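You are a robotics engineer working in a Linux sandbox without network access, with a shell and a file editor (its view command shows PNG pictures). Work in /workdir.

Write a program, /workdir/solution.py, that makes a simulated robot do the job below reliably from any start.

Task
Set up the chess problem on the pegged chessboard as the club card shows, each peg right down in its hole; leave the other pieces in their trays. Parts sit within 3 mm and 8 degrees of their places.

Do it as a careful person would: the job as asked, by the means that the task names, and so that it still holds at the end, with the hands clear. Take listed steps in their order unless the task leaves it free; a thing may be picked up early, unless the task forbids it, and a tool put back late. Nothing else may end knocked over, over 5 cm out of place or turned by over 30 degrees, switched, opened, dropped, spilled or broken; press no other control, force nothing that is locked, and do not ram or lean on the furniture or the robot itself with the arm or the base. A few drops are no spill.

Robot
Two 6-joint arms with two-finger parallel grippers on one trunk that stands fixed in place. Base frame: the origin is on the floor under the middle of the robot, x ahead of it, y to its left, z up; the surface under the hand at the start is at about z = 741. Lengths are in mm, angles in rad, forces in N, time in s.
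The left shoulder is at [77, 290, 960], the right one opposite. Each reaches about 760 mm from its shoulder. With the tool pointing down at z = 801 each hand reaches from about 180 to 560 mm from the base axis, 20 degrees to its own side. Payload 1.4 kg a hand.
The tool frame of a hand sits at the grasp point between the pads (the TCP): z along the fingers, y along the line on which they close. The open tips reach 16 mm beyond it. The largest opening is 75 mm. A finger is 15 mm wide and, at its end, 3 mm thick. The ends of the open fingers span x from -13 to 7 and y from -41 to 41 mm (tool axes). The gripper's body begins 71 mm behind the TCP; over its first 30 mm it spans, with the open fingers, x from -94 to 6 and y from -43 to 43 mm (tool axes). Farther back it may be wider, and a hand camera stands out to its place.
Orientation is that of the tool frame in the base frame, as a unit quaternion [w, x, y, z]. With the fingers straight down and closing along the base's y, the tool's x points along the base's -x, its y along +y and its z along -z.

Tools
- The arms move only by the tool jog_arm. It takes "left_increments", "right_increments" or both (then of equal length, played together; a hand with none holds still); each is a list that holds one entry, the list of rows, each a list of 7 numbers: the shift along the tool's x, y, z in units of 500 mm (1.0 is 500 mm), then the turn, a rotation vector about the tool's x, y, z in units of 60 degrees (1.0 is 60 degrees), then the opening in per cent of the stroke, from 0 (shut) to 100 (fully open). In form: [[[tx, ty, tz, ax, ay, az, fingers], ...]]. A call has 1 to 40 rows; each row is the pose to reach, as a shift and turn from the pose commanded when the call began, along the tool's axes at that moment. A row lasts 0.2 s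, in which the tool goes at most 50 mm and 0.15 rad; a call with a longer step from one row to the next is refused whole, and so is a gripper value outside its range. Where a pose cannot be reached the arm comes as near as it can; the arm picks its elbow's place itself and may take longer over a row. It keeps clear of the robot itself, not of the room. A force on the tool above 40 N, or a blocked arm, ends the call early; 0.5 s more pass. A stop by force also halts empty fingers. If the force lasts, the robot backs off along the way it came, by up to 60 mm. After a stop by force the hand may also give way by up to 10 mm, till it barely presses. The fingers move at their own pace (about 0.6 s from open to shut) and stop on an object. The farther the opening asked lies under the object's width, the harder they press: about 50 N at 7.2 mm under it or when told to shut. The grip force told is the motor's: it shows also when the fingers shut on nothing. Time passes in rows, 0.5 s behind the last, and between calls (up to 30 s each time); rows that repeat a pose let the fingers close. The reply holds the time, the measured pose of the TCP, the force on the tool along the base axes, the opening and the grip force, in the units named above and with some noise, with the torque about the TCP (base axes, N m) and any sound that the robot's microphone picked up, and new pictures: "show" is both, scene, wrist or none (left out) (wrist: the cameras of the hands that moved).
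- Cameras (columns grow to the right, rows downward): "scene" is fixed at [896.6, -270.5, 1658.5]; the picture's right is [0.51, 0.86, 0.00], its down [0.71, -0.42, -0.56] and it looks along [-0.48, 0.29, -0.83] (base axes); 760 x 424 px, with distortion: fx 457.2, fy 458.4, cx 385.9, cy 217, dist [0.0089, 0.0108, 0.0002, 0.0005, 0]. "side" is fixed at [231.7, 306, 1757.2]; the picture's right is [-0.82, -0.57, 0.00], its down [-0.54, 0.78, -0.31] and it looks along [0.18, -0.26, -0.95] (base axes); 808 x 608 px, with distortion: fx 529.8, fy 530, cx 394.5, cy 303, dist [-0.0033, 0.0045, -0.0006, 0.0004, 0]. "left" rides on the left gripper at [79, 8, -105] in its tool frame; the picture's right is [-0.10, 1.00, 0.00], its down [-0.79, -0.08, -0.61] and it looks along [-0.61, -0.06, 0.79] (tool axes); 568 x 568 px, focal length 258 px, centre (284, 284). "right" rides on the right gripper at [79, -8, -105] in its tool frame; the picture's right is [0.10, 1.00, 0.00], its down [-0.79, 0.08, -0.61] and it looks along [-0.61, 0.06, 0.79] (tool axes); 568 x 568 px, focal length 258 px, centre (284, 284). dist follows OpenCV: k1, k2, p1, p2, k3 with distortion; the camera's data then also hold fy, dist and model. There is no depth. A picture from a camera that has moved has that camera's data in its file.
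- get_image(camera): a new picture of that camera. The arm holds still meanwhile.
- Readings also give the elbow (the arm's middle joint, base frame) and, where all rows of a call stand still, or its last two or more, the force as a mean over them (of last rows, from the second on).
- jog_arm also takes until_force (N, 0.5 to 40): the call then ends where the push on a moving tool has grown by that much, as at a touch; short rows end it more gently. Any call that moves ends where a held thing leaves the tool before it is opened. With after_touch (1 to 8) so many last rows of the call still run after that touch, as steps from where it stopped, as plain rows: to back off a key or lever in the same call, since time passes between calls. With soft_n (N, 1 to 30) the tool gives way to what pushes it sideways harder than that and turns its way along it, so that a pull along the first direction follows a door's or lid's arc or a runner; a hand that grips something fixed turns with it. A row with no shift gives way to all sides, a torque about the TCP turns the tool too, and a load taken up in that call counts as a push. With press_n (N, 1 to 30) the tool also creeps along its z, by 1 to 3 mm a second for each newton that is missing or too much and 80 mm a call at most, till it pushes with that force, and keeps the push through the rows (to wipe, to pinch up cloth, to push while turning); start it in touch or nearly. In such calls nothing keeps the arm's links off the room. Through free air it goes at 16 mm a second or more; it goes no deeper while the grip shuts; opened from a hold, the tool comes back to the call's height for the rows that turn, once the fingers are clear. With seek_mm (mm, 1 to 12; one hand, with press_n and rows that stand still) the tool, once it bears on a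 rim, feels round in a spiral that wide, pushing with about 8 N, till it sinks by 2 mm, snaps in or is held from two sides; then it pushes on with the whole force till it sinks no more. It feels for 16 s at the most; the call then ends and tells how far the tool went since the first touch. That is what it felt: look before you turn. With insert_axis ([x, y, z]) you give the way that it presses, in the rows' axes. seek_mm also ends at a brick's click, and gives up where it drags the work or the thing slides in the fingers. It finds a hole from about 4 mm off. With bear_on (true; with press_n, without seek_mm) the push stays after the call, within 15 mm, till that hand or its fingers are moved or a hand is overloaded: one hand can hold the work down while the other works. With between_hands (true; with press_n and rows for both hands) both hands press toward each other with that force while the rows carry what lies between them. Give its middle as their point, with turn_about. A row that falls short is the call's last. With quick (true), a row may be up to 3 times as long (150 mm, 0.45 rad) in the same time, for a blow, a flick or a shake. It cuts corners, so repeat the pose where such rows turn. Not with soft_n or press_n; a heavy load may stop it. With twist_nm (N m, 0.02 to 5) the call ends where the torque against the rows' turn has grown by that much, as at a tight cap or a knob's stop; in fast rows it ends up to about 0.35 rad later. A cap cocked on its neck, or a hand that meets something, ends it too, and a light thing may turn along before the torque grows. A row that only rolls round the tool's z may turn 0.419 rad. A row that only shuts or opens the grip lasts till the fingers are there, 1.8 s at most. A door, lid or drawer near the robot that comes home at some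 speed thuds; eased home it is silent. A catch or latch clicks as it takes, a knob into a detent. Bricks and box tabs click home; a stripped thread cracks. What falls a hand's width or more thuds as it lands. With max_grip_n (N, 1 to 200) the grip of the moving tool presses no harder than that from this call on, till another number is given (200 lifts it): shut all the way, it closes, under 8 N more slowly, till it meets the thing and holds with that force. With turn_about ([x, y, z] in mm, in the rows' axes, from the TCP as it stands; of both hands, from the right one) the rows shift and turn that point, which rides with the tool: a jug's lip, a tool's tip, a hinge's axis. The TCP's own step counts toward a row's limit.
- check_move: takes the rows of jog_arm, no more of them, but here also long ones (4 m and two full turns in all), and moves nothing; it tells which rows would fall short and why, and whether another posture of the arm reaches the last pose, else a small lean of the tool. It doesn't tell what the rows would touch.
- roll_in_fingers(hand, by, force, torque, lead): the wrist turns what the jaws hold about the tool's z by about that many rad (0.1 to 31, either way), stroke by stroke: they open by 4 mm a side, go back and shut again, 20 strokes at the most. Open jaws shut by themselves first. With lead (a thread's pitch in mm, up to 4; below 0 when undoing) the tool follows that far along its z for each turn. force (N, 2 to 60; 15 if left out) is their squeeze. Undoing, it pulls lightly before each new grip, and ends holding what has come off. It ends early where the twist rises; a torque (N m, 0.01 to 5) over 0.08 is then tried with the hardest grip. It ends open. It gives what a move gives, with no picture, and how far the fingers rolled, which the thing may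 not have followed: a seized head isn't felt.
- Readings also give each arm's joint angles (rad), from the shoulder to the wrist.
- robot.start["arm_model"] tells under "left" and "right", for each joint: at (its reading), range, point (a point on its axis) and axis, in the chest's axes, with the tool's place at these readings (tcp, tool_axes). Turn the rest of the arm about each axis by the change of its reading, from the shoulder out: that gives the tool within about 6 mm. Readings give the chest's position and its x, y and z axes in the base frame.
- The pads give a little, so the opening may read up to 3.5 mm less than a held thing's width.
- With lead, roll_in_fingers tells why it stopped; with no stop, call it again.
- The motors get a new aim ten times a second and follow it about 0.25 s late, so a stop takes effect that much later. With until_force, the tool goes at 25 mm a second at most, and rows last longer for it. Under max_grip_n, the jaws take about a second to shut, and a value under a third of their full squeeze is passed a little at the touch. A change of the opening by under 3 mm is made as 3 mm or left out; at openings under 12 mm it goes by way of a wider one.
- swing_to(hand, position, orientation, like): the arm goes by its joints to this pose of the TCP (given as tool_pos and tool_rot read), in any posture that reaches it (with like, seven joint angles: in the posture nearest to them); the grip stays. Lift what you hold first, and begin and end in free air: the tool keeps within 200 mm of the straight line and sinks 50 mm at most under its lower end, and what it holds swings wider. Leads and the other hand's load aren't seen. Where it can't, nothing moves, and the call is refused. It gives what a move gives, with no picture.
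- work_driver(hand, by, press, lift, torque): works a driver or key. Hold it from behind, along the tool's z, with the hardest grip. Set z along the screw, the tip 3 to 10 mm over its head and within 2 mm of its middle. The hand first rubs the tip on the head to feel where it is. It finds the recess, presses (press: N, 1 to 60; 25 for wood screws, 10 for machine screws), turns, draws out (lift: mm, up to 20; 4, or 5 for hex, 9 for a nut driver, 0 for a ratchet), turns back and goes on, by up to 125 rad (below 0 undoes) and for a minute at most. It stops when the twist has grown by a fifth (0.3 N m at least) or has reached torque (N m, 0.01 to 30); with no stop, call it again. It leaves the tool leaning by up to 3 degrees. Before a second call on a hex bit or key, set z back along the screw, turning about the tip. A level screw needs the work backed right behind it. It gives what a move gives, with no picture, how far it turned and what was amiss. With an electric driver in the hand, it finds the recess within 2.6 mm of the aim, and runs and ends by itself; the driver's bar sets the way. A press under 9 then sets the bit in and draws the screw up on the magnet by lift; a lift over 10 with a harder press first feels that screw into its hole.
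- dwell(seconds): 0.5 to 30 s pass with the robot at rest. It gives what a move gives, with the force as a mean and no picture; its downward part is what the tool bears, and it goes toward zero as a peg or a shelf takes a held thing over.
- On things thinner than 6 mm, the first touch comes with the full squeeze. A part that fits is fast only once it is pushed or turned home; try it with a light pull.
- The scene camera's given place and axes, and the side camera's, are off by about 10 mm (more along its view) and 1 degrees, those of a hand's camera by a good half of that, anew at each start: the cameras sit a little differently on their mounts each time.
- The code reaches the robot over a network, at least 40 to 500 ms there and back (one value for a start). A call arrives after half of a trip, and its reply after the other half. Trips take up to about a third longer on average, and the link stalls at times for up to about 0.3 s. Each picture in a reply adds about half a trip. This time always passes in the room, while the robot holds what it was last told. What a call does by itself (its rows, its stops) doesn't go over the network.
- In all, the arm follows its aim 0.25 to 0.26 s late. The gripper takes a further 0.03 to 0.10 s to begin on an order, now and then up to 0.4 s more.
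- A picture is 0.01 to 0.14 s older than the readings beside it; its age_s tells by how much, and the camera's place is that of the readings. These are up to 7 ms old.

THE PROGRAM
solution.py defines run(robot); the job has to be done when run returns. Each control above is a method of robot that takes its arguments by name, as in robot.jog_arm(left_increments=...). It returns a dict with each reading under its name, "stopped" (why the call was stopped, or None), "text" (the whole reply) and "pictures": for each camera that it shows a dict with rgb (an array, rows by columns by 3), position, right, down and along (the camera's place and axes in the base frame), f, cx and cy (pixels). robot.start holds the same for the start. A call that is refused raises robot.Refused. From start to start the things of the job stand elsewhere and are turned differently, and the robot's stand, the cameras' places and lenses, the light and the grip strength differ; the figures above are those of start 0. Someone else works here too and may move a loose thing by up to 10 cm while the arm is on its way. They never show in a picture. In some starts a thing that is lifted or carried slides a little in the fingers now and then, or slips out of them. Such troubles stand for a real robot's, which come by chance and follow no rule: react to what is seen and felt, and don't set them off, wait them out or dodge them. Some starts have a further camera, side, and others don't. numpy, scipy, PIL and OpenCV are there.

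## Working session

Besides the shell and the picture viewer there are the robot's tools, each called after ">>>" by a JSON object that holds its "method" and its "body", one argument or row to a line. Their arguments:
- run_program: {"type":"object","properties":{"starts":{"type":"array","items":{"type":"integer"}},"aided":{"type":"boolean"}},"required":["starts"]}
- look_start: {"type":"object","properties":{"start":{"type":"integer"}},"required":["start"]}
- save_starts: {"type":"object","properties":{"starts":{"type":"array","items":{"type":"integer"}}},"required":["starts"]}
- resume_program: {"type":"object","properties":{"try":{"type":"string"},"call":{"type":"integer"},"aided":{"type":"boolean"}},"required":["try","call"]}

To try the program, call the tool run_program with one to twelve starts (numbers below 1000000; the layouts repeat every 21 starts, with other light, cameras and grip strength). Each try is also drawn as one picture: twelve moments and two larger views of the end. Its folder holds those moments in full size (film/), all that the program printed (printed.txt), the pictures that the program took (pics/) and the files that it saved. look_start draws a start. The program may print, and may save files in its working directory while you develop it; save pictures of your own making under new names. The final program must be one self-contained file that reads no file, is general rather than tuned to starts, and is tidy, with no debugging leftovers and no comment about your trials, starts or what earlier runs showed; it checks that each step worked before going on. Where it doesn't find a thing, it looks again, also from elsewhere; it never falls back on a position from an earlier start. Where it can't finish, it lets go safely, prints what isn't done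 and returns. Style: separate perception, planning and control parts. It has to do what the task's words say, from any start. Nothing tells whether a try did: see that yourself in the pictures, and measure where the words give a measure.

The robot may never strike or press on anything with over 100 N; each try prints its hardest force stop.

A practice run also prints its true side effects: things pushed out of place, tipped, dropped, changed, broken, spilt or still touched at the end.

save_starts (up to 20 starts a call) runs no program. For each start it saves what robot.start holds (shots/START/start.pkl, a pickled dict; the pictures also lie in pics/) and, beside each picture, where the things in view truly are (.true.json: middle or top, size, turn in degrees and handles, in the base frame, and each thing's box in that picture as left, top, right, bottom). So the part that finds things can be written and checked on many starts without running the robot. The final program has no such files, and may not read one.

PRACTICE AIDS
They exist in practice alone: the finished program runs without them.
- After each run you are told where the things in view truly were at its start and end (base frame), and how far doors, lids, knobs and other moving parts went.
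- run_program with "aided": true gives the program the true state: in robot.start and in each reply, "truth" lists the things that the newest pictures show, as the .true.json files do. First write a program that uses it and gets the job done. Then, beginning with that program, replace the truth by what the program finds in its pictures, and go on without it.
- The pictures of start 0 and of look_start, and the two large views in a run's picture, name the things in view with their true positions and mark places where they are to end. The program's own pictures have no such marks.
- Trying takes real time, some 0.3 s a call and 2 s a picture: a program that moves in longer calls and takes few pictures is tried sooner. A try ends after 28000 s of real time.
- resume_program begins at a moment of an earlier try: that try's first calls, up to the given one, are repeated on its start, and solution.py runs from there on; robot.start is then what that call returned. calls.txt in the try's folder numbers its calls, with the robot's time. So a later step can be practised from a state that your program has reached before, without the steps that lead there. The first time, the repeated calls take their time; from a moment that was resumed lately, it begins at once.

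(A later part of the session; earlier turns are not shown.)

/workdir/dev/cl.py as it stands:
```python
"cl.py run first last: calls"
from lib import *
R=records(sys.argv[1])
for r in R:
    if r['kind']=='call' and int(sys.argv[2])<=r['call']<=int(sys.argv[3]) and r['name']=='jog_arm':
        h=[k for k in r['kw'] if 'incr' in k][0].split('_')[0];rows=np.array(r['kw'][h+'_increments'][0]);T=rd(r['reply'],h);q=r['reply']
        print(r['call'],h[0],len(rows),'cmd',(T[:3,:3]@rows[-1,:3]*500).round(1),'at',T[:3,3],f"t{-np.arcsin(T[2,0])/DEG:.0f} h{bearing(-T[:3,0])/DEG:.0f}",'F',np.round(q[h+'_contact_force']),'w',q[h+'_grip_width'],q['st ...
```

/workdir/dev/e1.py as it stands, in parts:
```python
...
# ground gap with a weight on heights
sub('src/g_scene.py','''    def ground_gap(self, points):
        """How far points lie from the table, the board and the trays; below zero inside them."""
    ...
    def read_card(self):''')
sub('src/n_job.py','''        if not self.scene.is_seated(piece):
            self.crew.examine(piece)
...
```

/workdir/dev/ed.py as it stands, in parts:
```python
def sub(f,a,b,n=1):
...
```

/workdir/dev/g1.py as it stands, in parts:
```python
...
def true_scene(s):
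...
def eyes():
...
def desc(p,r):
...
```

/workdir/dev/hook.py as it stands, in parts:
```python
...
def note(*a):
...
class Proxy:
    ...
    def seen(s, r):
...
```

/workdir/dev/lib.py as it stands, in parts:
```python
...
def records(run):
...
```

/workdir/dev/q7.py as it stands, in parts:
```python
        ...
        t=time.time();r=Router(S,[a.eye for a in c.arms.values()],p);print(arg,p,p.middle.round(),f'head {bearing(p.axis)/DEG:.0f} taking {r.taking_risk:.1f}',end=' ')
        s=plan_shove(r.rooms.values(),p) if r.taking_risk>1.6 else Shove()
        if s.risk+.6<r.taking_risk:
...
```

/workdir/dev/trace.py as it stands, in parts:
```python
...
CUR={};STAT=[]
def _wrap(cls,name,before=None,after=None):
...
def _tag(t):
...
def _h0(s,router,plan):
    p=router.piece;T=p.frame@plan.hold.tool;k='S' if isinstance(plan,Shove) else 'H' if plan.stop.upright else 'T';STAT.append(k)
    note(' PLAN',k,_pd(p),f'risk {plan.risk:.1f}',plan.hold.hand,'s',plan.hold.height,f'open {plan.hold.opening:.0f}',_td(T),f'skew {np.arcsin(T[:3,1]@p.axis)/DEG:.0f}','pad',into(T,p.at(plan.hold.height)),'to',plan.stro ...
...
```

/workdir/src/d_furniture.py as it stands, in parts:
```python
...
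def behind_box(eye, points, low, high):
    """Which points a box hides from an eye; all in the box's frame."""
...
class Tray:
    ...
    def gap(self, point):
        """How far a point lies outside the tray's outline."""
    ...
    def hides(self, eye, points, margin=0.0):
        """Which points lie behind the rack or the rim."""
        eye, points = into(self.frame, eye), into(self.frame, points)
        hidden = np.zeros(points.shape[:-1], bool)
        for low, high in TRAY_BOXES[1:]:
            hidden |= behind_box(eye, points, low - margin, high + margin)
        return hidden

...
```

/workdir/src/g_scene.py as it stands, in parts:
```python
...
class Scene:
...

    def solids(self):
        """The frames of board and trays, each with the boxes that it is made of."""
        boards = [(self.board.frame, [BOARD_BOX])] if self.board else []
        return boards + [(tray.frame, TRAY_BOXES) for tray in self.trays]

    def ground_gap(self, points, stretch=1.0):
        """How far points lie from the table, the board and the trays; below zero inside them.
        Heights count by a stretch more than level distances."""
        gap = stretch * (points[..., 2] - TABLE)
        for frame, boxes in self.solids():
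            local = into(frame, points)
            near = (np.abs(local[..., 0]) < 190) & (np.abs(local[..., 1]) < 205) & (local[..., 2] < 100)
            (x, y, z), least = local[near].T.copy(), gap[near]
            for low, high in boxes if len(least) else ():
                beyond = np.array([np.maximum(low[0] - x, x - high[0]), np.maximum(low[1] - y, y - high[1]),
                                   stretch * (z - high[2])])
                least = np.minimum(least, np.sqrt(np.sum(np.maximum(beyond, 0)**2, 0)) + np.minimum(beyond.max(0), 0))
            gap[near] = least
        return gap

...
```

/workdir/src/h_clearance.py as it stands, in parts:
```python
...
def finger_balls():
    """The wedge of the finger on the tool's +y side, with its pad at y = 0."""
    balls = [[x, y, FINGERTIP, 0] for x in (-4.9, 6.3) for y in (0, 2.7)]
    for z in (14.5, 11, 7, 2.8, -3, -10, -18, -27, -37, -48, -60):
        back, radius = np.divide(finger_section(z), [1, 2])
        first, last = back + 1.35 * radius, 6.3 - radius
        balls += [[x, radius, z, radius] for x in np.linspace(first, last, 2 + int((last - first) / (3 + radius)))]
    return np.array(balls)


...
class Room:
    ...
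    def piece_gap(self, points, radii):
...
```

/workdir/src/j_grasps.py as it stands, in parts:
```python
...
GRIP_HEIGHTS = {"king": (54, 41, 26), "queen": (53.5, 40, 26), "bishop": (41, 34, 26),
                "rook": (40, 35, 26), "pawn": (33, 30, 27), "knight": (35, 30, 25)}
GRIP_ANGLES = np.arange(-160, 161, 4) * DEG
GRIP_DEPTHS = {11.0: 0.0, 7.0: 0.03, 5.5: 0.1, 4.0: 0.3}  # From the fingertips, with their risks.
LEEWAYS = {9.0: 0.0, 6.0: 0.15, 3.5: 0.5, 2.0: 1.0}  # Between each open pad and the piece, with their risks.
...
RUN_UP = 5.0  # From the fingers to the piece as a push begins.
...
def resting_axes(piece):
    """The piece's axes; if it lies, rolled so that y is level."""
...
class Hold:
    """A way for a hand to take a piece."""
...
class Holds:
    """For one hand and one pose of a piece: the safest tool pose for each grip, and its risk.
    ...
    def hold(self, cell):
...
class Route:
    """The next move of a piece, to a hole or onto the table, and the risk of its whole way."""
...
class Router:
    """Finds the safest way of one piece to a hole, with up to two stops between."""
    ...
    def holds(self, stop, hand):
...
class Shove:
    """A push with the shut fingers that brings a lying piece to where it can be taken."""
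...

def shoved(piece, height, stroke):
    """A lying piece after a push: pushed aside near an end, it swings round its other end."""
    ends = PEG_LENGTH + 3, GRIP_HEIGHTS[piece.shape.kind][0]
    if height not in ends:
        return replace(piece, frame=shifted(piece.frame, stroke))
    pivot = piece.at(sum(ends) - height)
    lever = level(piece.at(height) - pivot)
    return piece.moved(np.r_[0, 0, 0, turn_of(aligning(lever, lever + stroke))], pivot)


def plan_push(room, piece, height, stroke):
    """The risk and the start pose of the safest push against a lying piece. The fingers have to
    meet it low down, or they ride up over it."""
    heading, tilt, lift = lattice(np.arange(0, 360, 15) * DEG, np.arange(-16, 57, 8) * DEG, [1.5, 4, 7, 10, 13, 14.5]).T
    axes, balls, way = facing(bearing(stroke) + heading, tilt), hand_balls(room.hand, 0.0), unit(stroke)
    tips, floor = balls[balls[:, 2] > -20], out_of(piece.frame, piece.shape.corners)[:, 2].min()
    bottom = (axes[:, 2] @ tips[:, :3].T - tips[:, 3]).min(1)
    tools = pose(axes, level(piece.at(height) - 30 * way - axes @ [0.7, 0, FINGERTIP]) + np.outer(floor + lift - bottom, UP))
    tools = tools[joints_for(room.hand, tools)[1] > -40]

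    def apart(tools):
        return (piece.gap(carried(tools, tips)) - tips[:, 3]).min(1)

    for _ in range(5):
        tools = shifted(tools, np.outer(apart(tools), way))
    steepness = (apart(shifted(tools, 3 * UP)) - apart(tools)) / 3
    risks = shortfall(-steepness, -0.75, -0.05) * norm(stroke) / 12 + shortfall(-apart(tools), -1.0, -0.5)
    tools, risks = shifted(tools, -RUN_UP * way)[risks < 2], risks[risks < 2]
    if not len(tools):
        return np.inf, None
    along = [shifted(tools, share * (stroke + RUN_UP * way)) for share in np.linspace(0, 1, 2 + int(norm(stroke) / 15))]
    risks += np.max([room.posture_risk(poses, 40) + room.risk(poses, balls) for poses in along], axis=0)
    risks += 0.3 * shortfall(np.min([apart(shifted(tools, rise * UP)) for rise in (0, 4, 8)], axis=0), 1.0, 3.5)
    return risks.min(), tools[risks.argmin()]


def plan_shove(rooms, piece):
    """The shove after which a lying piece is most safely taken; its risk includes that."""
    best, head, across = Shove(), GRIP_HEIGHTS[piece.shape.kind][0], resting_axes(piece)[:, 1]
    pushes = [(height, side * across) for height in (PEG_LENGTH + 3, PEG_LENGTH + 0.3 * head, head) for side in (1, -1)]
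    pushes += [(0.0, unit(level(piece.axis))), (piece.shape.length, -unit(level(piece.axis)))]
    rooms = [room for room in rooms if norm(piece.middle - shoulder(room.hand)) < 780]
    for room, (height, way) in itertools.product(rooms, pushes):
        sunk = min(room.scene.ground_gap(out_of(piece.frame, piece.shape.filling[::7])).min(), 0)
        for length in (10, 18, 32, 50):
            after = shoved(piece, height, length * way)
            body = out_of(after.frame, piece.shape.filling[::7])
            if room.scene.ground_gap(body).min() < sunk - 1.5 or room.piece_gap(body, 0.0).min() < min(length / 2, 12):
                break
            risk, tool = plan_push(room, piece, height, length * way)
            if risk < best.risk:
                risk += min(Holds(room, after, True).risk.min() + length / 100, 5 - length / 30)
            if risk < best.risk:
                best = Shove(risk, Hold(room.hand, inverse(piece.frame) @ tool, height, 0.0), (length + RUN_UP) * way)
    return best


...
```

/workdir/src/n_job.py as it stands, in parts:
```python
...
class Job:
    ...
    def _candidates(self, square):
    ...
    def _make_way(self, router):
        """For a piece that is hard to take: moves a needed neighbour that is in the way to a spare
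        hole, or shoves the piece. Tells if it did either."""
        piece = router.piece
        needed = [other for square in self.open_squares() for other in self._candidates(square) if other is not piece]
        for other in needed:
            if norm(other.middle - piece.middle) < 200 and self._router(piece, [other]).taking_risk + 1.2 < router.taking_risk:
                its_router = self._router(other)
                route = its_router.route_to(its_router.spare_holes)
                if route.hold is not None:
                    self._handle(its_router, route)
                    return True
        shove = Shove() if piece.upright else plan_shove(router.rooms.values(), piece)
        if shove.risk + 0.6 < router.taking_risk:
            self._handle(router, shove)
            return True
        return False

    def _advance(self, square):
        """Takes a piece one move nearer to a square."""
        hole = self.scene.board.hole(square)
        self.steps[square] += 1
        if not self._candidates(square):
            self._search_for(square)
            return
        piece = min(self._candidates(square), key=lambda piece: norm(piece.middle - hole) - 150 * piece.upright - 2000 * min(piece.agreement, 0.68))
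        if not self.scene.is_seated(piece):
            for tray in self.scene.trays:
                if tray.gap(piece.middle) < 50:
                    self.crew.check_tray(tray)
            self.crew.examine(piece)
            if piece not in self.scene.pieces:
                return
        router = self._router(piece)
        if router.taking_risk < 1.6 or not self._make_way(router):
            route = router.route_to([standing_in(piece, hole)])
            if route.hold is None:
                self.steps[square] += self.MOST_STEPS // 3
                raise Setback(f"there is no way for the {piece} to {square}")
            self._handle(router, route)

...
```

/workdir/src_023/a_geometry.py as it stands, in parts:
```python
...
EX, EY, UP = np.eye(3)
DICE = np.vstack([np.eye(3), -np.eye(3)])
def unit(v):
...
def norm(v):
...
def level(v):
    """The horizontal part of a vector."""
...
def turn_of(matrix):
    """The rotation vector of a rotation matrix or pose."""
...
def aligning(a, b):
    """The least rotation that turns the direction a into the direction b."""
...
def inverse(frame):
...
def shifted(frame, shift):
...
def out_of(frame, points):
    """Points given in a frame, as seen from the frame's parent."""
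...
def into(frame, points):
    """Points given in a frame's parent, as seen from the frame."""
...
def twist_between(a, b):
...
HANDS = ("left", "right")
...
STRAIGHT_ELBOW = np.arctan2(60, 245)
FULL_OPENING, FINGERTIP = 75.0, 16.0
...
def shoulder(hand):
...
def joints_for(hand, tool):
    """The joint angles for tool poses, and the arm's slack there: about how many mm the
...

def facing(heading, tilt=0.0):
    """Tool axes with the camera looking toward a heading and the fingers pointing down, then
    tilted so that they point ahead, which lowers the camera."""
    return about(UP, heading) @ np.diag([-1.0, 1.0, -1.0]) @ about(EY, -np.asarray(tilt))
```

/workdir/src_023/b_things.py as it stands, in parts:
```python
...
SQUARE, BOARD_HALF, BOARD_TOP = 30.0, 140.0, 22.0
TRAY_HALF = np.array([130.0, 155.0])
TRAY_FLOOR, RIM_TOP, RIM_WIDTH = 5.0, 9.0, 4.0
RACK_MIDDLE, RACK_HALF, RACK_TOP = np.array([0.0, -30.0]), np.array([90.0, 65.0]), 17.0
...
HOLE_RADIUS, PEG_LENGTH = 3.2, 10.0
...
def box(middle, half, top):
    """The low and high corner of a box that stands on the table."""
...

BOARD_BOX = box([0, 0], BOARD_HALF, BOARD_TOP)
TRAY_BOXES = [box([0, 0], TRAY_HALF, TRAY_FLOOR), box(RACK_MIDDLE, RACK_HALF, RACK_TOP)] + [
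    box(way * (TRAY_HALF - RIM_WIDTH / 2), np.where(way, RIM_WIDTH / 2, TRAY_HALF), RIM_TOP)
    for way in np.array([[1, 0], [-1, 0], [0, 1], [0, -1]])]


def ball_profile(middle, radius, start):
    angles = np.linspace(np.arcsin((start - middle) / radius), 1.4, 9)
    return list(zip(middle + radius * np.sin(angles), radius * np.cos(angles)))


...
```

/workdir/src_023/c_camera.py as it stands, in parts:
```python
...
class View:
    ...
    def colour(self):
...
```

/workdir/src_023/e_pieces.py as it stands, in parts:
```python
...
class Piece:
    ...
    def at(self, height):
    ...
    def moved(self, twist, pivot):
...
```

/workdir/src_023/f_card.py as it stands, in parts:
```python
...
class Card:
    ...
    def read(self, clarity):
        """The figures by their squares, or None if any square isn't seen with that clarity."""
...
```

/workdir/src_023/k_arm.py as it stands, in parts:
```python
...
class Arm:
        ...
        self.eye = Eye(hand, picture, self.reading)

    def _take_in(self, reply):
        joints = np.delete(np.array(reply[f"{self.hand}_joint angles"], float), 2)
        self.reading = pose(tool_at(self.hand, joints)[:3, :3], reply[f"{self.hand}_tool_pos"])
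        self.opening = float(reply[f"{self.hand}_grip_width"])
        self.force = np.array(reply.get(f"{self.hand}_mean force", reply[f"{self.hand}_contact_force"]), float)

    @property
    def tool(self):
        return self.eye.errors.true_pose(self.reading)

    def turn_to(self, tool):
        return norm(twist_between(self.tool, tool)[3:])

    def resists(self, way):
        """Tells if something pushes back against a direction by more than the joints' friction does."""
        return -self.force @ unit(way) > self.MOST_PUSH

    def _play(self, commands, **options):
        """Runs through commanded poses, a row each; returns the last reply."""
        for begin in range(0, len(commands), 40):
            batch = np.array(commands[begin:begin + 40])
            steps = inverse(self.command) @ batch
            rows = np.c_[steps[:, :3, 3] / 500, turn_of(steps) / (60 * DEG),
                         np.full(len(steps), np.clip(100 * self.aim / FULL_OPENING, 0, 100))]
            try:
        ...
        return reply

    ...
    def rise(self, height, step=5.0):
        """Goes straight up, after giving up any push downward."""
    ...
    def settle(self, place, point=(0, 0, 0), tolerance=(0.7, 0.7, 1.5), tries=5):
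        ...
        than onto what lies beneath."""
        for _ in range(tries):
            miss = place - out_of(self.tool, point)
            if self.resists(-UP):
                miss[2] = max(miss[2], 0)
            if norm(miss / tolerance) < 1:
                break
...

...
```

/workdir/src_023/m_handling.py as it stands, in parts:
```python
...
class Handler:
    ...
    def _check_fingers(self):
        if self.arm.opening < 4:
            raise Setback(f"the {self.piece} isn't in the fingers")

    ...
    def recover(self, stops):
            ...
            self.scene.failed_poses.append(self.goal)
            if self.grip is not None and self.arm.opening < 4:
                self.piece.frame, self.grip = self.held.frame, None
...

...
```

```bash
cd /workdir && grep -n "FINGERTIP\|4\.9\|6\.3\b\|RIM_TOP" src/*.py | grep -v "^src/b_things.py:\([4-9]\):" | cut -c1-190; sed -n 1,44p src/i_paths.py; cd dev; python3 cl.py 024_start16 17 51 | cut -c1-120 | tail -12
```

```text
src/a_geometry.py:127:WRIST_TO_TCP = np.array([44.0, 0.0, 166.3])
src/a_geometry.py:131:FULL_OPENING, FINGERTIP = 75.0, 16.0
src/b_things.py:25:TRAY_FLOOR, RIM_TOP, RIM_WIDTH = 5.0, 9.0, 4.0
src/b_things.py:40:    box(way * (TRAY_HALF - RIM_WIDTH / 2), np.where(way, RIM_WIDTH / 2, TRAY_HALF), RIM_TOP)
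src/b_things.py:121:          + ball_profile(57.8, 2.4, 56.3)),
src/d_furniture.py:164:        rim = rectangle(0, TRAY_HALF, RIM_TOP)
src/d_furniture.py:252:        points, tangents, _ = self._outline(view, 0, TRAY_HALF, 3.0, RIM_TOP)
src/e_pieces.py:25:        close = np.flatnonzero(np.abs(eye + ways * ((RIM_TOP - eye[2]) / ways[:, 2:])).max(1) < 230)
src/f_card.py:12:    "king": symmetric([(0, 4.5), (1, 5.8), (0, 7), (1.2, 9.3), (0, 11), (0, 20.2)], [(6.5, 20.2), (6.3, 26)],
src/h_clearance.py:7:    return np.interp(z, [-57, -38, 2.8, 16], [-92, -55, -17.6, -4.9]), np.interp(z, [-55, -11, 16], [25, 7.3, 2.7])
src/h_clearance.py:12:    z = FINGERTIP - np.arange(0, 17, 2.0)
src/h_clearance.py:14:    edges = [np.c_[x, side * (opening / 2 + thickness), z] for x in (back, np.full(len(z), 6.3)) for side in (-1, 1)]
src/h_clearance.py:16:    return np.vstack(edges + [lattice([-4.9, 0.7, 6.3], across, [FINGERTIP])])
src/h_clearance.py:21:    balls = [[x, y, FINGERTIP, 0] for x in (-4.9, 6.3) for y in (0, 2.7)]
src/h_clearance.py:24:        first, last = back + 1.35 * radius, 6.3 - radius
src/h_clearance.py:133:        doubt = np.minimum(np.hypot(balls[:, 0], balls[:, 2] - FINGERTIP) / 90, 1)
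src/j_grasps.py:29:    x = np.interp(axes[..., 2, 0], [-0.35, 0.35], [6.3 - inset, -4.9 + 0.42 * inset])
src/j_grasps.py:30:    return np.multiply.outer(x, EX) + (FINGERTIP - depth) * UP
src/j_grasps.py:35:    x, z = points[..., 0], points[..., 2] - FINGERTIP
src/j_grasps.py:36:    return np.maximum(np.maximum(z, x - 6.3), 0.69 * z - 0.72 * (x + 4.9))
src/j_grasps.py:269:    tools = pose(axes, level(piece.at(height) - 30 * way - axes @ [0.7, 0, FINGERTIP]) + np.outer(floor + lift - bottom, UP))
src/m_handling.py:30:        clear = up * (top + 11 - out_of(goal, FINGERTIP * UP)[2])
# ======================================================================================
# Planning: ways and viewpoints.
# ======================================================================================

OVER_ANY_PIECE = 105.0  # The TCP's height at which the fingers clear even a piece not yet seen.


def straight(start, end, step, turn=0.12):
    """Poses along the straight way to the end, at most a step (mm) and a turn apart."""
    twist = twist_between(start, end)
    count = int(max(norm(twist[:3]) / step, norm(twist[3:]) / turn)) + 1
    return twisted(start, np.arange(1, count + 1)[:, None] / count * twist)


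def plan_way(room, start, end, balls, margin):
    """True tool poses from start to end: by the joints, and only as high as it takes to clear
    everything by the margin. None if there is no such way."""
    first, last = (room.joints(tool)[0] for tool in (start, end))
    count = 2 + int(max(norm(end[:3, 3] - start[:3, 3]) / 12, np.abs(last - first).max() / 0.05))
    way = room.eye.errors.true_pose(tool_at(room.hand, np.linspace(first, last, count)))
    way[0], way[-1] = start, end
    way = room.within_width(way, balls, margin + 1)
    lifts, blocked = np.zeros(count), np.ones(count, bool)
    while blocked.any():
        if lifts.max() > 200:
            return None
        lacking = margin - room.gap(shifted(way, np.outer(lifts, UP))[blocked], balls)
        lifts[blocked] += np.where(lacking > 0, np.clip(lacking, 3, 20), 0)
        blocked[blocked] = lacking > 0
    apart = np.abs(np.subtract.outer(np.arange(count), np.arange(count)))
    way = shifted(way, np.outer((lifts - 5 * np.maximum(apart - 1, 0)).max(1), UP))
    way = room.within_reach(way)
    if room.joints(way[1:])[1].min() < 0 or room.gap(way, balls).min() < margin / 2:
        return None
    return np.concatenate([way, end[None]])


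def way_out(room, tool, balls):
    """The short straight shift along which a hand gains the most room."""
    shifts = 35 * BALL_CORNERS[BALL_CORNERS[:, 2] >= 0]
    gaps = sum(room.gap(shifted(tool, share * shifts), balls) for share in (0.15, 0.3, 0.6, 1.0))
    return shifts[np.argmax(gaps + 20 * np.minimum(room.joints(shifted(tool, shifts))[1], 2))]


34 l 6 cmd [ -8.6   2.  -10.8] at [613.1  79.5 803.1] t29 h-0 F [ 4. -3.  2.] w 30.4 
35 l 6 cmd [ -8.6   1.8 -11.3] at [613.1  79.5 803.1] t29 h-0 F [ 4. -2.  3.] w 30.4 
36 l 6 cmd [ -8.6   1.8 -11.3] at [613.1  79.5 803.1] t29 h-0 F [ 5. -2.  2.] w 30.4 
38 l 16 cmd [-157.9  119.2   37.5] at [596.5  62.5 791.1] t18 h-44 F [ 5. -2.  5.] w 30.4 stopped in row 9 (left hand): 
40 l 5 cmd [-4.1  2.5 33.9] at [582.1  66.  812.6] t16 h-44 F [ 4. -2. -1.] w 30.4 
41 l 20 cmd [-397.9   85.3  153.5] at [572.1 367.6 902.7] t14 h-3 F [-3. -0. -0.] w 74.7 stopped in row 20 (left hand): 
43 l 7 cmd [-24.7  -0.   24.7] at [572.2 367.6 902.8] t14 h-3 F [-3. -1. -1.] w 74.7 
44 l 12 cmd [-260.4  -17.2   29.2] at [572.2 367.6 902.8] t14 h-3 F [-2.  0. -1.] w 74.7 
46 l 7 cmd [-24.7  -0.   24.7] at [572.2 367.6 902.8] t14 h-3 F [-2.  1. -2.] w 74.7 
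47 l 12 cmd [-260.4  -17.2   29.2] at [572.2 367.6 902.8] t14 h-3 F [-3.  0. -1.] w 74.7 
49 l 7 cmd [-24.7  -0.   24.7] at [572.2 367.6 902.8] t14 h-3 F [-3. -0. -1.] w 74.7 
50 l 12 cmd [-260.4  -17.2   29.2] at [572.2 367.6 902.8] t14 h-3 F [-2. -1. -2.] w 74.7 
```

```bash
cd /workdir/dev; cat > q32.py <<'E'
from lib import *
R=records(sys.argv[1])
for r in R:
    if r['kind']=='call' and r['call'] in map(int,sys.argv[2:]):
        q=r['reply'];t=q['text'];print(r['call'],[l[:330] for l in t.split('\n') if not l.startswith(('left_','right_','time','chest'))],q['left_joint angles'],q['left_elbow'],q['right_tool_pos'])
E
python3 q32.py 024_start16 19 22 34 38 41 43 44; python3 cl.py 024_start16 17 30 | cut -c1-150
```

```text
19 ["right joints allow a turn about the tool's z of: [2.269, -1.92]"] [-0.148, 0.03, 0.0, 1.955, 1.154, 1.613, -0.161] [87.0, 304.1, 1224.0] [286.5, -353.0, 938.9]
22 ['left hand out of reach, approached as far as the arm can: row 2 (row 2: joint 4 at its end (1 is at the shoulder); short by 8.0 mm and 0.0 rad)', "left joints allow a turn about the tool's z of: [1.047, 0.0]"] [0.672, 1.326, 0.0, 0.548, 1.517, 2.056, -1.014] [275.9, 128.2, 1024.0] [286.5, -353.1, 938.9]
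34 ["left joints allow a turn about the tool's z of: [2.443, -1.745]"] [0.419, 1.527, 0.0, 0.023, 1.14, 1.808, 0.375] [318.8, 185.0, 970.8] [286.5, -353.1, 938.9]
38 ["left joints allow a turn about the tool's z of: [0.175, -0.349]", 'stops so far: 1, the hardest at 40 N', 'stopped in row 9 (left hand): the force on the tool passed its limit at 40 N (the readings are from after the stop); the commanded pose is now the measured one'] [0.527, 1.564, 0.0, 0.03, 1.134, 1.902, -0.248] [305.2, 157.0, 961.9] [286.6, -353.1, 938.8]
41 ["left joints allow a turn about the tool's z of: [0.0, 0.0]", 'stops so far: 2, the hardest at 40 N', 'stopped in row 20 (left hand): the arm was blocked; the commanded pose is now the measured one'] [-0.087, 1.311, 0.0, 0.017, 1.559, 1.672, -0.136] [334.0, 323.9, 1027.9] [286.6, -353.1, 938.8]
43 ['left hand out of reach, approached as far as the arm can: row 1 (row 1: joint 3, 4 at its end (1 is at the shoulder); short by 6.0 mm and 0.0 rad)', "left joints allow a turn about the tool's z of: [0.0, 0.0]", 'stops so far: 2, the hardest at 40 N'] [-0.087, 1.311, 0.0, 0.017, 1.559, 1.67, -0.136] [334.0, 323.9, 1027.9] [286.6, -353.1, 938.8]
44 ['left hand out of reach, approached as far as the arm can: row 1 (row 1: joint 3, 4 at its end (1 is at the shoulder); short by 31.0 mm and 0.07 rad)', "left joints allow a turn about the tool's z of: [0.0, 0.0]", 'stops so far: 2, the hardest at 40 N'] [-0.087, 1.311, 0.0, 0.017, 1.559, 1.67, -0.136] [334.0, 323.9, 1027.9] [286.6, -353.1, 938.8]
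17 r 6 cmd [ -7.9 104.  -26.5] at [450.3  -1.2 971.7] t30 h40 F [2. 2. 1.] w 75.0 
19 r 18 cmd [-336.4 -147.   134.4] at [ 286.5 -353.   938.9] t2 h-3 F [3. 1. 2.] w 75.0 
20 l 18 cmd [-269.7  -85.8 -211.2] at [483.3 102.4 820.9] t-31 h-99 F [ 2. -2.  1.] w 30.4 
22 l 10 cmd [ 42.4 -24.2 -15.2] at [484.9 103.6 816.1] t-31 h-100 F [ 4. -4. -1.] w 30.4 
24 l 18 cmd [ 3.6 13.7  3.8] at [500.   95.8 820.4] t1 h-1 F [-3.  1.  0.] w 30.4 
26 l 8 cmd [ 24.2 -12.9 -23.6] at [502.5  93.9 816.9] t1 h-0 F [-1.  1.  2.] w 30.4 
28 l 13 cmd [ 19.4  -9.  -27.3] at [503.4  92.9 812.4] t1 h-0 F [0. 0. 1.] w 30.4 
30 l 7 cmd [89.1 -8.4 49.7] at [602.9  81.3 816.7] t27 h1 F [ 4. -2.  1.] w 30.4 
```

```bash
cd /workdir/dev && export OMP_NUM_THREADS=1 OPENBLAS_NUM_THREADS=1; sed -n 15,32p ../src/e_pieces.py; cat > e2.py <<'E'
from ed import sub
sub('src/a_geometry.py','FULL_OPENING, FINGERTIP = 75.0, 16.0','FULL_OPENING = 75.0\nFINGERTIP, TIP_BACK, TIP_FRONT = 17.4, -6.3, 6.9  # The tool\'s z at the fingers\' ends, and their span in x.')
sub('src/a_geometry.py','''def facing(''','''def unstretched(hand, tools):
    """Tool poses, drawn toward the shoulder where the elbow would come straight and could lock."""
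    inward = unit(level(shoulder(hand) - tools[:, :3, 3]))
    for _ in range(40):
        stretched = joints_for(hand, tools)[0][:, 2] < STRAIGHT_ELBOW + 0.15
        if not stretched.any():
            break
        tools = shifted(tools, stretched[:, None] * inward)
    return tools


def facing(''')
sub('src/k_arm.py','batch = np.array(commands[begin:begin + 40])','batch = unstretched(self.hand, np.array(commands[begin:begin + 40]))')
sub('src/k_arm.py','''        for _ in range(tries):
            miss = place - out_of(self.tool, point)
            if self.resists(-UP):
                miss[2] = max(miss[2], 0)
''','''        landed = False
        for _ in range(tries):
            if self.resists(-UP) and not landed:
                landed = True
                self.rise(0)
            miss = place - out_of(self.tool, point)
            if landed:
                miss[2] = max(miss[2], 0)
''')
sub('src/b_things.py','TRAY_FLOOR, RIM_TOP, RIM_WIDTH = 5.0, 9.0, 4.0','TRAY_FLOOR, RIM_TOP, RIM_WIDTH = 5.0, 10.7, 4.0\nRIM_OUTLINE = 9.0  # The height at which the outline of the rounded rim is seen.')
sub('src/d_furniture.py','3.0, RIM_TOP)','3.0, RIM_OUTLINE)')
sub('src/d_furniture.py','''        for low, high in TRAY_BOXES[1:]:
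            hidden |= behind_box(eye, points, low - margin, high + margin)''','''        for low, high in [RACK_BOX] + rim_boxes(RIM_OUTLINE):
            hidden |= behind_box(eye, points, low - margin, high + margin)''')
sub('src/b_things.py','''BOARD_BOX = box([0, 0], BOARD_HALF, BOARD_TOP)
TRAY_BOXES = [box([0, 0], TRAY_HALF, TRAY_FLOOR), box(RACK_MIDDLE, RACK_HALF, RACK_TOP)] + [
    box(way * (TRAY_HALF - RIM_WIDTH / 2), np.where(way, RIM_WIDTH / 2, TRAY_HALF), RIM_TOP)
    for way in np.array([[1, 0], [-1, 0], [0, 1], [0, -1]])]
''','''def rim_boxes(top):
    return [box(way * (TRAY_HALF - RIM_WIDTH / 2), np.where(way, RIM_WIDTH / 2, TRAY_HALF), top)
            for way in np.array([[1, 0], [-1, 0], [0, 1], [0, -1]])]


BOARD_BOX, RACK_BOX = box([0, 0], BOARD_HALF, BOARD_TOP), box(RACK_MIDDLE, RACK_HALF, RACK_TOP)
TRAY_BOXES = [box([0, 0], TRAY_HALF, TRAY_FLOOR), RACK_BOX] + rim_boxes(RIM_TOP)
''')
f='src/h_clearance.py'
sub(f,'''    return np.interp(z, [-57, -38, 2.8, 16], [-92, -55, -17.6, -4.9]), np.interp(z, [-55, -11, 16], [25, 7.3, 2.7])''',
'''    return (np.interp(z, [-57, -38, 2.8, FINGERTIP], [-92, -55, -18.5, TIP_BACK]),
            np.interp(z, [-55, -11, FINGERTIP], [25, 7.5, 3.1]))''')
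sub(f,'''    edges = [np.c_[x, side * (opening / 2 + thickness), z] for x in (back, np.full(len(z), 6.3)) for side in (-1, 1)]''','''    edges = [np.c_[x, side * (opening / 2 + thickness), z]
             for x in (back, np.full(len(z), TIP_FRONT)) for side in (-1, 1)]''')
sub(f,'[-4.9, 0.7, 6.3]','[TIP_BACK, 0, TIP_FRONT]')
sub(f,'for x in (-4.9, 6.3) for y in (0, 2.7)]','for x in (TIP_BACK, TIP_FRONT) for y in (0, 3.1)]')
sub(f,'(14.5, 11, 7, 2.8,','(15.7, 11.8, 7.5, 2.8,')
sub(f,'6.3 - radius','TIP_FRONT - radius')
f='src/j_grasps.py'
sub(f,'[6.3 - inset, -4.9 + 0.42 * inset]','[TIP_FRONT - inset, TIP_BACK + 0.5 * inset]')
sub(f,'x - 6.3), 0.69 * z - 0.72 * (x + 4.9))','x - TIP_FRONT), 0.64 * z - 0.77 * (x - TIP_BACK))')
sub(f,'axes @ [0.7, 0, FINGERTIP]','axes[:, :, 2] * FINGERTIP')
sub(f,'{11.0: 0.0, 7.0: 0.03, 5.5: 0.1, 4.0: 0.3}','{12.0: 0.0, 8.0: 0.03, 6.0: 0.1, 4.5: 0.3, 3.5: 0.7}')
E
python3 e2.py; sed -n 1,45p g1.py
```

```text
    """For each pixel, the number of the face of table, tray or board that it would show if there
    were no pieces; and what each face is made of."""
    height, width = view.rgb.shape[:2]
    rays = view.rays(lattice(np.arange(height), np.arange(width))[:, 1::-1]).astype(np.float32)
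    depth = (TABLE - view.eye[2]) / np.minimum(rays[:, 2], -1e-3)
    spot = view.eye + depth[:, None] * rays - scene.board.frame[:3, 3]
    faces = ((np.abs(spot[:, 0] + 100) < 290) & (np.abs(spot[:, 1]) < 560)).astype(np.uint8)
    materials = [UNKNOWN, CLOTH, DARK_SQUARE, LIGHT_SQUARE]
    for frame, boxes in scene.solids():
        eye, ways = into(frame, view.eye), rays @ frame[:3, :3] + 1e-9
        close = np.flatnonzero(np.abs(eye + ways * ((RIM_TOP - eye[2]) / ways[:, 2:])).max(1) < 230)
        for number, (low, high) in enumerate(boxes):
            a, b = ((low - eye) / ways[close]).T, ((high - eye) / ways[close]).T
            entries = np.minimum(a, b)
            entry = np.maximum(np.maximum(*entries[:2]), entries[2])
            hit = (entry > 0) & (entry < np.minimum(np.maximum(a, b).min(0), depth[close]))
            pixels, side = close[hit], entries[:, hit].argmax(0)
            depth[pixels], faces[pixels] = entry[hit], len(materials) + side
"planner statistics on true layouts"
from lib import *
PROBLEM=[('white','king','g1'),('white','queen','d5'),('white','knight','h6'),('white','pawn','g2'),('black','king','h8'),('black','rook','e8'),('black','pawn','g7'),('black','pawn','h7')]
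def true_scene(s):
    T=truth(s);S=Scene();b=[t for t in T if 'chessboard' in t['name']][0];dz=TABLE-b['foot_top_z'][0]
    S.board=Board(set_level(true_frame(b)));S.trays=[Tray(set_level(true_frame(t))) for t in T if 'chessmen' in t['name']]
    for t in T:
        if ' pegged ' in t['name']:
            col,_,k=t['name'].split();sh=SHAPES[k];A=about(UP,t['yaw']*DEG)@about(EX,t['tilt']*DEG)
            p=Piece(col,sh,pose(A,np.array(t['centre'])+dz*UP-A[:,2]*sh.length/2))
            if t['tilt']>30:
                best=None
                for d in [0]+list(range(10,360,10))*int(abs(t['tilt']*DEG-sh.resting_tilt)>2*DEG):
                    B=about(UP,d*DEG)@A;F=pose(B,p.middle-B[:,2]*sh.length/2);g=S.ground_gap(out_of(F,sh.filling));h=sh.filling[:,2]
                    e=abs(g[h<20].min()-.5)+abs(g[h>=20].min()-.5)
                    if best is None or e<best[0]-.3:best=e,F
                p.frame=best[1];p.frame=shifted(p.frame,UP*np.clip(-S.ground_gap(out_of(p.frame,sh.corners)).min(),-1.5,1.5))
            S.pieces.append(p)
    return S
def eyes():
    l=load(0);return [Eye(h,l['pictures'][h],rd(l,h)) for h in HANDS]
def desc(p,r):
    if r.hold is None:return 'NONE'
    T=p.frame@r.hold.tool;A=T[:3,:3];sk=np.degrees(np.arcsin(A[:,1]@p.axis));ro=np.degrees(np.arcsin(A[2,1]))
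    return f"{r.hold.hand[0]}{-np.degrees(np.arcsin(A[2,0])):.0f}"+(f'k{sk:.0f}' if abs(sk)>3 else '')+(f'o{ro:.0f}' if abs(ro)>3 else '')+(f's{r.hold.height}' if r.hold.height!=GRIP_HEIGHTS[p.shape.kind][0] else '')+('H' if r.stop.upright else 'T')
if __name__=='__main__':
  E=eyes()
  for s in map(int,sys.argv[1:]):
    S=true_scene(s);t0=time.time();o=[];done=[];n=0
    for col,k,sq in sorted(PROBLEM,key=lambda e:-S.board.hole(e[2])@S.board.away):
        p=[p for p in S.pieces if str(p)==col+' '+k and p not in done][0];done.append(p);d=[];goal=standing_in(p,S.board.hole(sq))
        for i in range(6):
            R=Router(S,E,p)
            if R.taking_risk>1.5 and not p.upright:
                sh=plan_shove(R.rooms.values(),p)
                if sh.risk+.5<R.taking_risk:
                    d.append(f'({R.taking_risk:.1f})shove{sh.risk:.1f}/{sh.hold.height:.0f}/{norm(sh.stroke)-5:.0f}');p.frame=shoved(p,sh.hold.height,sh.stroke-5*unit(sh.stroke)).frame;continue
            r=R.route_to([goal]);d.append((f'{r.risk:.1f} ' if i==0 or 'shove' in d[-1] else '')+desc(p,r));n+=1
            if r.hold is None or r.stop is goal:break
            p.frame=r.stop.frame
        p.frame=goal.frame;o.append(f"{sq}[{' '.join(d)}]")
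    print(s,f'{time.time()-t0:.0f}s n={n}',*o,flush=True)
```

```bash
cd /workdir/dev && export OMP_NUM_THREADS=1 OPENBLAS_NUM_THREADS=1; cat > e3.py <<'E'
from ed import sub
s=open('../src/b_things.py').read();a=s.index('def rim_boxes');b=s.index('def ball_profile')
open('../src/b_things.py','w').write(s[:a]+'''def tray_boxes(rim_top):
    """A tray's floor, its rack and the four sides of its rim."""
    return [box([0, 0], TRAY_HALF, TRAY_FLOOR), box(RACK_MIDDLE, RACK_HALF, RACK_TOP)] + [
        box(way * (TRAY_HALF - RIM_WIDTH / 2), np.where(way, RIM_WIDTH / 2, TRAY_HALF), rim_top)
        for way in np.array([[1, 0], [-1, 0], [0, 1], [0, -1]])]


BOARD_BOX, SOLID_TRAY, SEEN_TRAY = box([0, 0], BOARD_HALF, BOARD_TOP), tray_boxes(RIM_TOP), tray_boxes(RIM_OUTLINE)


'''+s[b:])
sub('src/d_furniture.py','[RACK_BOX] + rim_boxes(RIM_OUTLINE)','SEEN_TRAY[1:]')
sub('src/e_pieces.py','scene.solids()','scene.solids(SEEN_TRAY)')
f='src/g_scene.py'
sub(f,'def solids(self):','def solids(self, of_tray):')
sub(f,'(tray.frame, TRAY_BOXES)','(tray.frame, of_tray)')
sub(f,'''self.solids():
            local = into(frame, points)
            near''','''self.solids(SOLID_TRAY):
            local = into(frame, points)
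            near''')
sub(f,'self.solids():','self.solids(SEEN_TRAY):')
f='src/j_grasps.py'
s=open('../'+f).read();a=s.index('def shoved');b=s.index('def plan_push')
s=s[:a]+'''def shoved(piece, height, stroke):
    """A lying piece after a push. Pushed aside near an end, it swings round its other end; a round one
    swings less, since it rolls."""
    ends, turn = (PEG_LENGTH + 3, GRIP_HEIGHTS[piece.shape.kind][0]), np.zeros(3)
    if height in ends:
        lever = level(piece.at(height) - piece.at(sum(ends) - height))
        turn = turn_of(aligning(lever, lever + stroke)) * (0.4 if piece.shape.round else 1.0)
    return piece.moved(np.r_[stroke, turn], piece.at(height))


'''+s[b:]
a=s.index('def plan_shove');b=s.index('# =====',a)
s=s[:a]+'''def pushes_on(scene, piece):
    """Heights on a lying piece with directions to push it in: aside, endwise, and endwise along its tray."""
    head, across = GRIP_HEIGHTS[piece.shape.kind][0], resting_axes(piece)[:, 1]
    tray = min(scene.trays, key=lambda tray: tray.gap(piece.middle))
    pushes = [(height, side * across) for height in (PEG_LENGTH + 3, PEG_LENGTH + 0.3 * head, head) for side in (1, -1)]
    for way in (unit(level(piece.axis)), max(DICE @ tray.frame[:3, :3].T, key=lambda way: way @ level(piece.axis))):
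        pushes += [(0.0, way), (piece.shape.length, -way)]
    return pushes


def plan_shove(scene, rooms, piece):
    """The shove after which a lying piece is most safely taken; its risk includes that."""

    def wall_gap(lying):
        return scene.ground_gap(out_of(lying.frame, piece.shape.corners) + 2 * UP, 3.0).min()

    best, rooms = Shove(), [room for room in rooms if norm(piece.middle - shoulder(room.hand)) < 780]
    for room, (height, way) in itertools.product(rooms, pushes_on(scene, piece)):
        distance = norm(level(piece.middle - shoulder(room.hand)))
        for length in (10, 18, 32, 50):
            after = shoved(piece, height, length * way)
            if (wall_gap(shoved(piece, height, (length + 3) * way)) < min(wall_gap(piece) - 0.5, 0.5)
                    or room.piece_gap(out_of(after.frame, piece.shape.corners), 0.0).min() < min(length / 2, 12)):
                break
            risk, tool = plan_push(room, piece, height, length * way)
            risk += max(norm(level(after.middle - shoulder(room.hand))) - max(distance, 590), 0) / 4
            if risk < best.risk:
                risk += min(Holds(room, after, True).risk.min() + length / 100, 5 - length / 30)
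            if risk < best.risk:
                best = Shove(risk, Hold(room.hand, inverse(piece.frame) @ tool, height, 0.0), (length + RUN_UP) * way)
    return best


'''+s[b:]
open('../'+f,'w').write(s)
sub('src/n_job.py','plan_shove(router.rooms','plan_shove(self.scene, router.rooms')
E
python3 e3.py; sed -i 's/plan_shove(R.rooms/plan_shove(S,R.rooms/; s/taking_risk>1.5/taking_risk>2.2/; s/sh.risk+.5</sh.risk+.9</; s/d.append((f.{r.risk:.1f} . if/d.append((f"{R.taking_risk:.1f}\/{r.risk:.1f} " if/' g1.py; sed -i 's/plan_shove(r.rooms/plan_shove(S,r.rooms/' q7.py
sed -i "s/p.frame=goal.frame;o.append(f\"{sq}\[{' '.join(d)}\]\")/p.frame=goal.frame;o+=[f\"{sq}[{' '.join(d)}]\"]*(not d[0].startswith('0.'))/" g1.py
timeout 570 python3 g1.py 2 9 10 13 0 & timeout 570 python3 g1.py 16 19 12 6 5; wait
```

```text
Traceback (most recent call last):
  File "/workdir/dev/g1.py", line 38, in <module>
    r=R.route_to([goal]);d.append((f"{R.taking_risk:.1f}/{r.risk:.1f} " if i==0 or 'shove' in d[-1] else '')+desc(p,r));n+=1
  File "/workdir/src/j_grasps.py", line 236, in route_to
    for stops in (self.spare_holes, self.table_spots):
                  ^^^^^^^^^^^^^^^^
  File "/workdir/src/j_grasps.py", line 219, in spare_holes
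    holes = holes[cdist(holes, [self.scene.board.hole(square) for square in self.scene.problem]).min(1) > 5]
                  ~~~~~^^^^^^^^^^^^^^^^^^^^^^^^^^^^^^^^^^^^^^^^^^^^^^^^^^^^^^^^^^^^^^^^^^^^^^^^^
ValueError: XB must be a 2-dimensional array.
Traceback (most recent call last):
  File "/workdir/dev/g1.py", line 38, in <module>
    r=R.route_to([goal]);d.append((f"{R.taking_risk:.1f}/{r.risk:.1f} " if i==0 or 'shove' in d[-1] else '')+desc(p,r));n+=1
  File "/workdir/src/j_grasps.py", line 236, in route_to
    for stops in (self.spare_holes, self.table_spots):
                  ^^^^^^^^^^^^^^^^
  File "/workdir/src/j_grasps.py", line 219, in spare_holes
    holes = holes[cdist(holes, [self.scene.board.hole(square) for square in self.scene.problem]).min(1) > 5]
                  ~~~~~^^^^^^^^^^^^^^^^^^^^^^^^^^^^^^^^^^^^^^^^^^^^^^^^^^^^^^^^^^^^^^^^^^^^^^^^^
ValueError: XB must be a 2-dimensional array.
```

```bash
cd /workdir/dev && export OMP_NUM_THREADS=1 OPENBLAS_NUM_THREADS=1; sed -i 's/^    return S$/    S.problem={q:(c,k) for c,k,q in PROBLEM};return S/' g1.py; cat > g5.py <<'E'
from g1 import *
E=eyes()
for s in map(int,sys.argv[1:]):
    S=true_scene(s);t0=time.time();o=[]
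    for p in S.pieces:
        if p.name not in S.problem.values():continue
        R=Router(S,E,p);t=R.taking_risk
        if t>1.2:
            H=min((R.holds(p,h) for h in HANDS),key=lambda H:H.risk.min());d=f'{p.colour[0]}{p.shape.kind[:2]} {t:.1f}'
            if t<99:d+=' '+desc(p,Route(0,H.hold(np.unravel_index(H.risk.argmin(),H.risk.shape)),p))[:-1][:16]
            if t>2.2 and not p.upright:
                sh=plan_shove(S,R.rooms.values(),p)
                d+=f' shove{sh.risk:.1f}/{sh.hold.height:.0f}/{norm(sh.stroke)-5:.0f}' if sh.hold else ' noshove'
            o.append('['+d+']')
    print(s,f'{time.time()-t0:.0f}s',*o,flush=True)
E
timeout 570 python3 g5.py $(seq 0 10) & timeout 570 python3 g5.py $(seq 11 20); wait
```

```text
11 9s [wkn 1.4 l36k83s24.4]
12 8s [bki 2.1 r50k15o-8] [bpa 1.5 r24] [wkn 1.4 l33]
0 19s [bki 2.0 r20k87s34.5] [wkn inf shove2.3/0/32]
13 9s [wqu 1.6 l44k-88s30.08253]
1 9s [wkn 1.2 l20k-83s24.4]
14 7s [bki 1.9 r21s4.0]
2 11s [bki 2.0 r21s4.0]
15 11s [bki 1.4 r14s4.0]
3 6s [bro 1.8 r24o7]
4 11s [wkn 1.3 l20k-83s24.4]
16 20s [bki 3.7 r17s4.0 shove1.5/13/10] [bpa 1.2 r24] [bro 1.6 r12s4.0]
17 9s [wkn 1.2 l24k-83s24.4] [wqu 1.4 l48k-15]
5 18s [wkn 3.2 l37k-15 shove4.4/13/18] [wqu 1.7 l48k30]
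6 7s [bki 1.3 r45k-15s41] [bro 1.6 r12s4.0] [wkn 1.7 l27s4.0]
7 9s
18 19s [wkn 3.4 l40k-30o3s30 shove1.7/13/18] [wqu 1.7 l8o-7s40]
19 31s [bki 2.0 r21s4.0] [bpa 1.7 r20o-7s4.0] [wkn 2.4 l48k-30o3 shove2.1/35/10]
20 9s [wkn 1.3 l28k83s24.4]
8 42s [bki 1.9 r44k87s34.5] [wki 1.8 l7s4.0] [wkn 2.6 l43 shove2.3/13/10] [wqu 2.3 l20k-88s30.08253 shove0.8/0/50]
9 7s [wkn 1.8 l24s4.0] [wpa 1.9 l12s4.0] [wqu 1.4 l36s40]
10 20s [bki 3.3 r28k-87s34.5 shove3.5/0/10]
```

```bash
cd /workdir/dev && cat > e4.py <<'E'
from ed import sub
f='src/n_job.py'
sub(f,'''            if piece not in self.scene.pieces:
                return''','''            if piece not in self._candidates(square):
                return''')
sub(f,'router.taking_risk < 1.6','router.taking_risk < 2.4')
sub(f,'shove.risk + 0.6','shove.risk + 0.9')
sub('src/k_arm.py','''    def turn_to(self''','''    @property
    def shut_on_nothing(self):
        return self.opening < 2

    def turn_to(self''')
f='src/m_handling.py'
sub(f,'        if self.arm.opening < 4:','        if self.arm.shut_on_nothing:')
sub(f,'and self.arm.opening < 4:','and self.arm.shut_on_nothing:')
E
python3 e4.py; cat >> trace.py <<'E'
def _rt0(s,v,t):CUR['tf']=t.frame
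def _rt(s,r,v,t):
    d=twist_between(CUR['tf'],t.frame)[[0,1,5]]*[1,1,57]
    if not r or np.abs(d*[1,1,3]).max()>1.2:note('  TRAY',r,len(v),d);STAT.append('tray' if r else 'NOTRAY')
_wrap(Scene,'refit_tray',_rt0,_rt);_wrap(Crew,'check_tray',_tag('tray'))
E
sed -i "s/STAT.append(k)$/STAT.append(k+'p'*(plan.hold.height==ON_PEG))/" trace.py; cd /workdir && ./build.sh hook trace
```

```text
3024 lines
```

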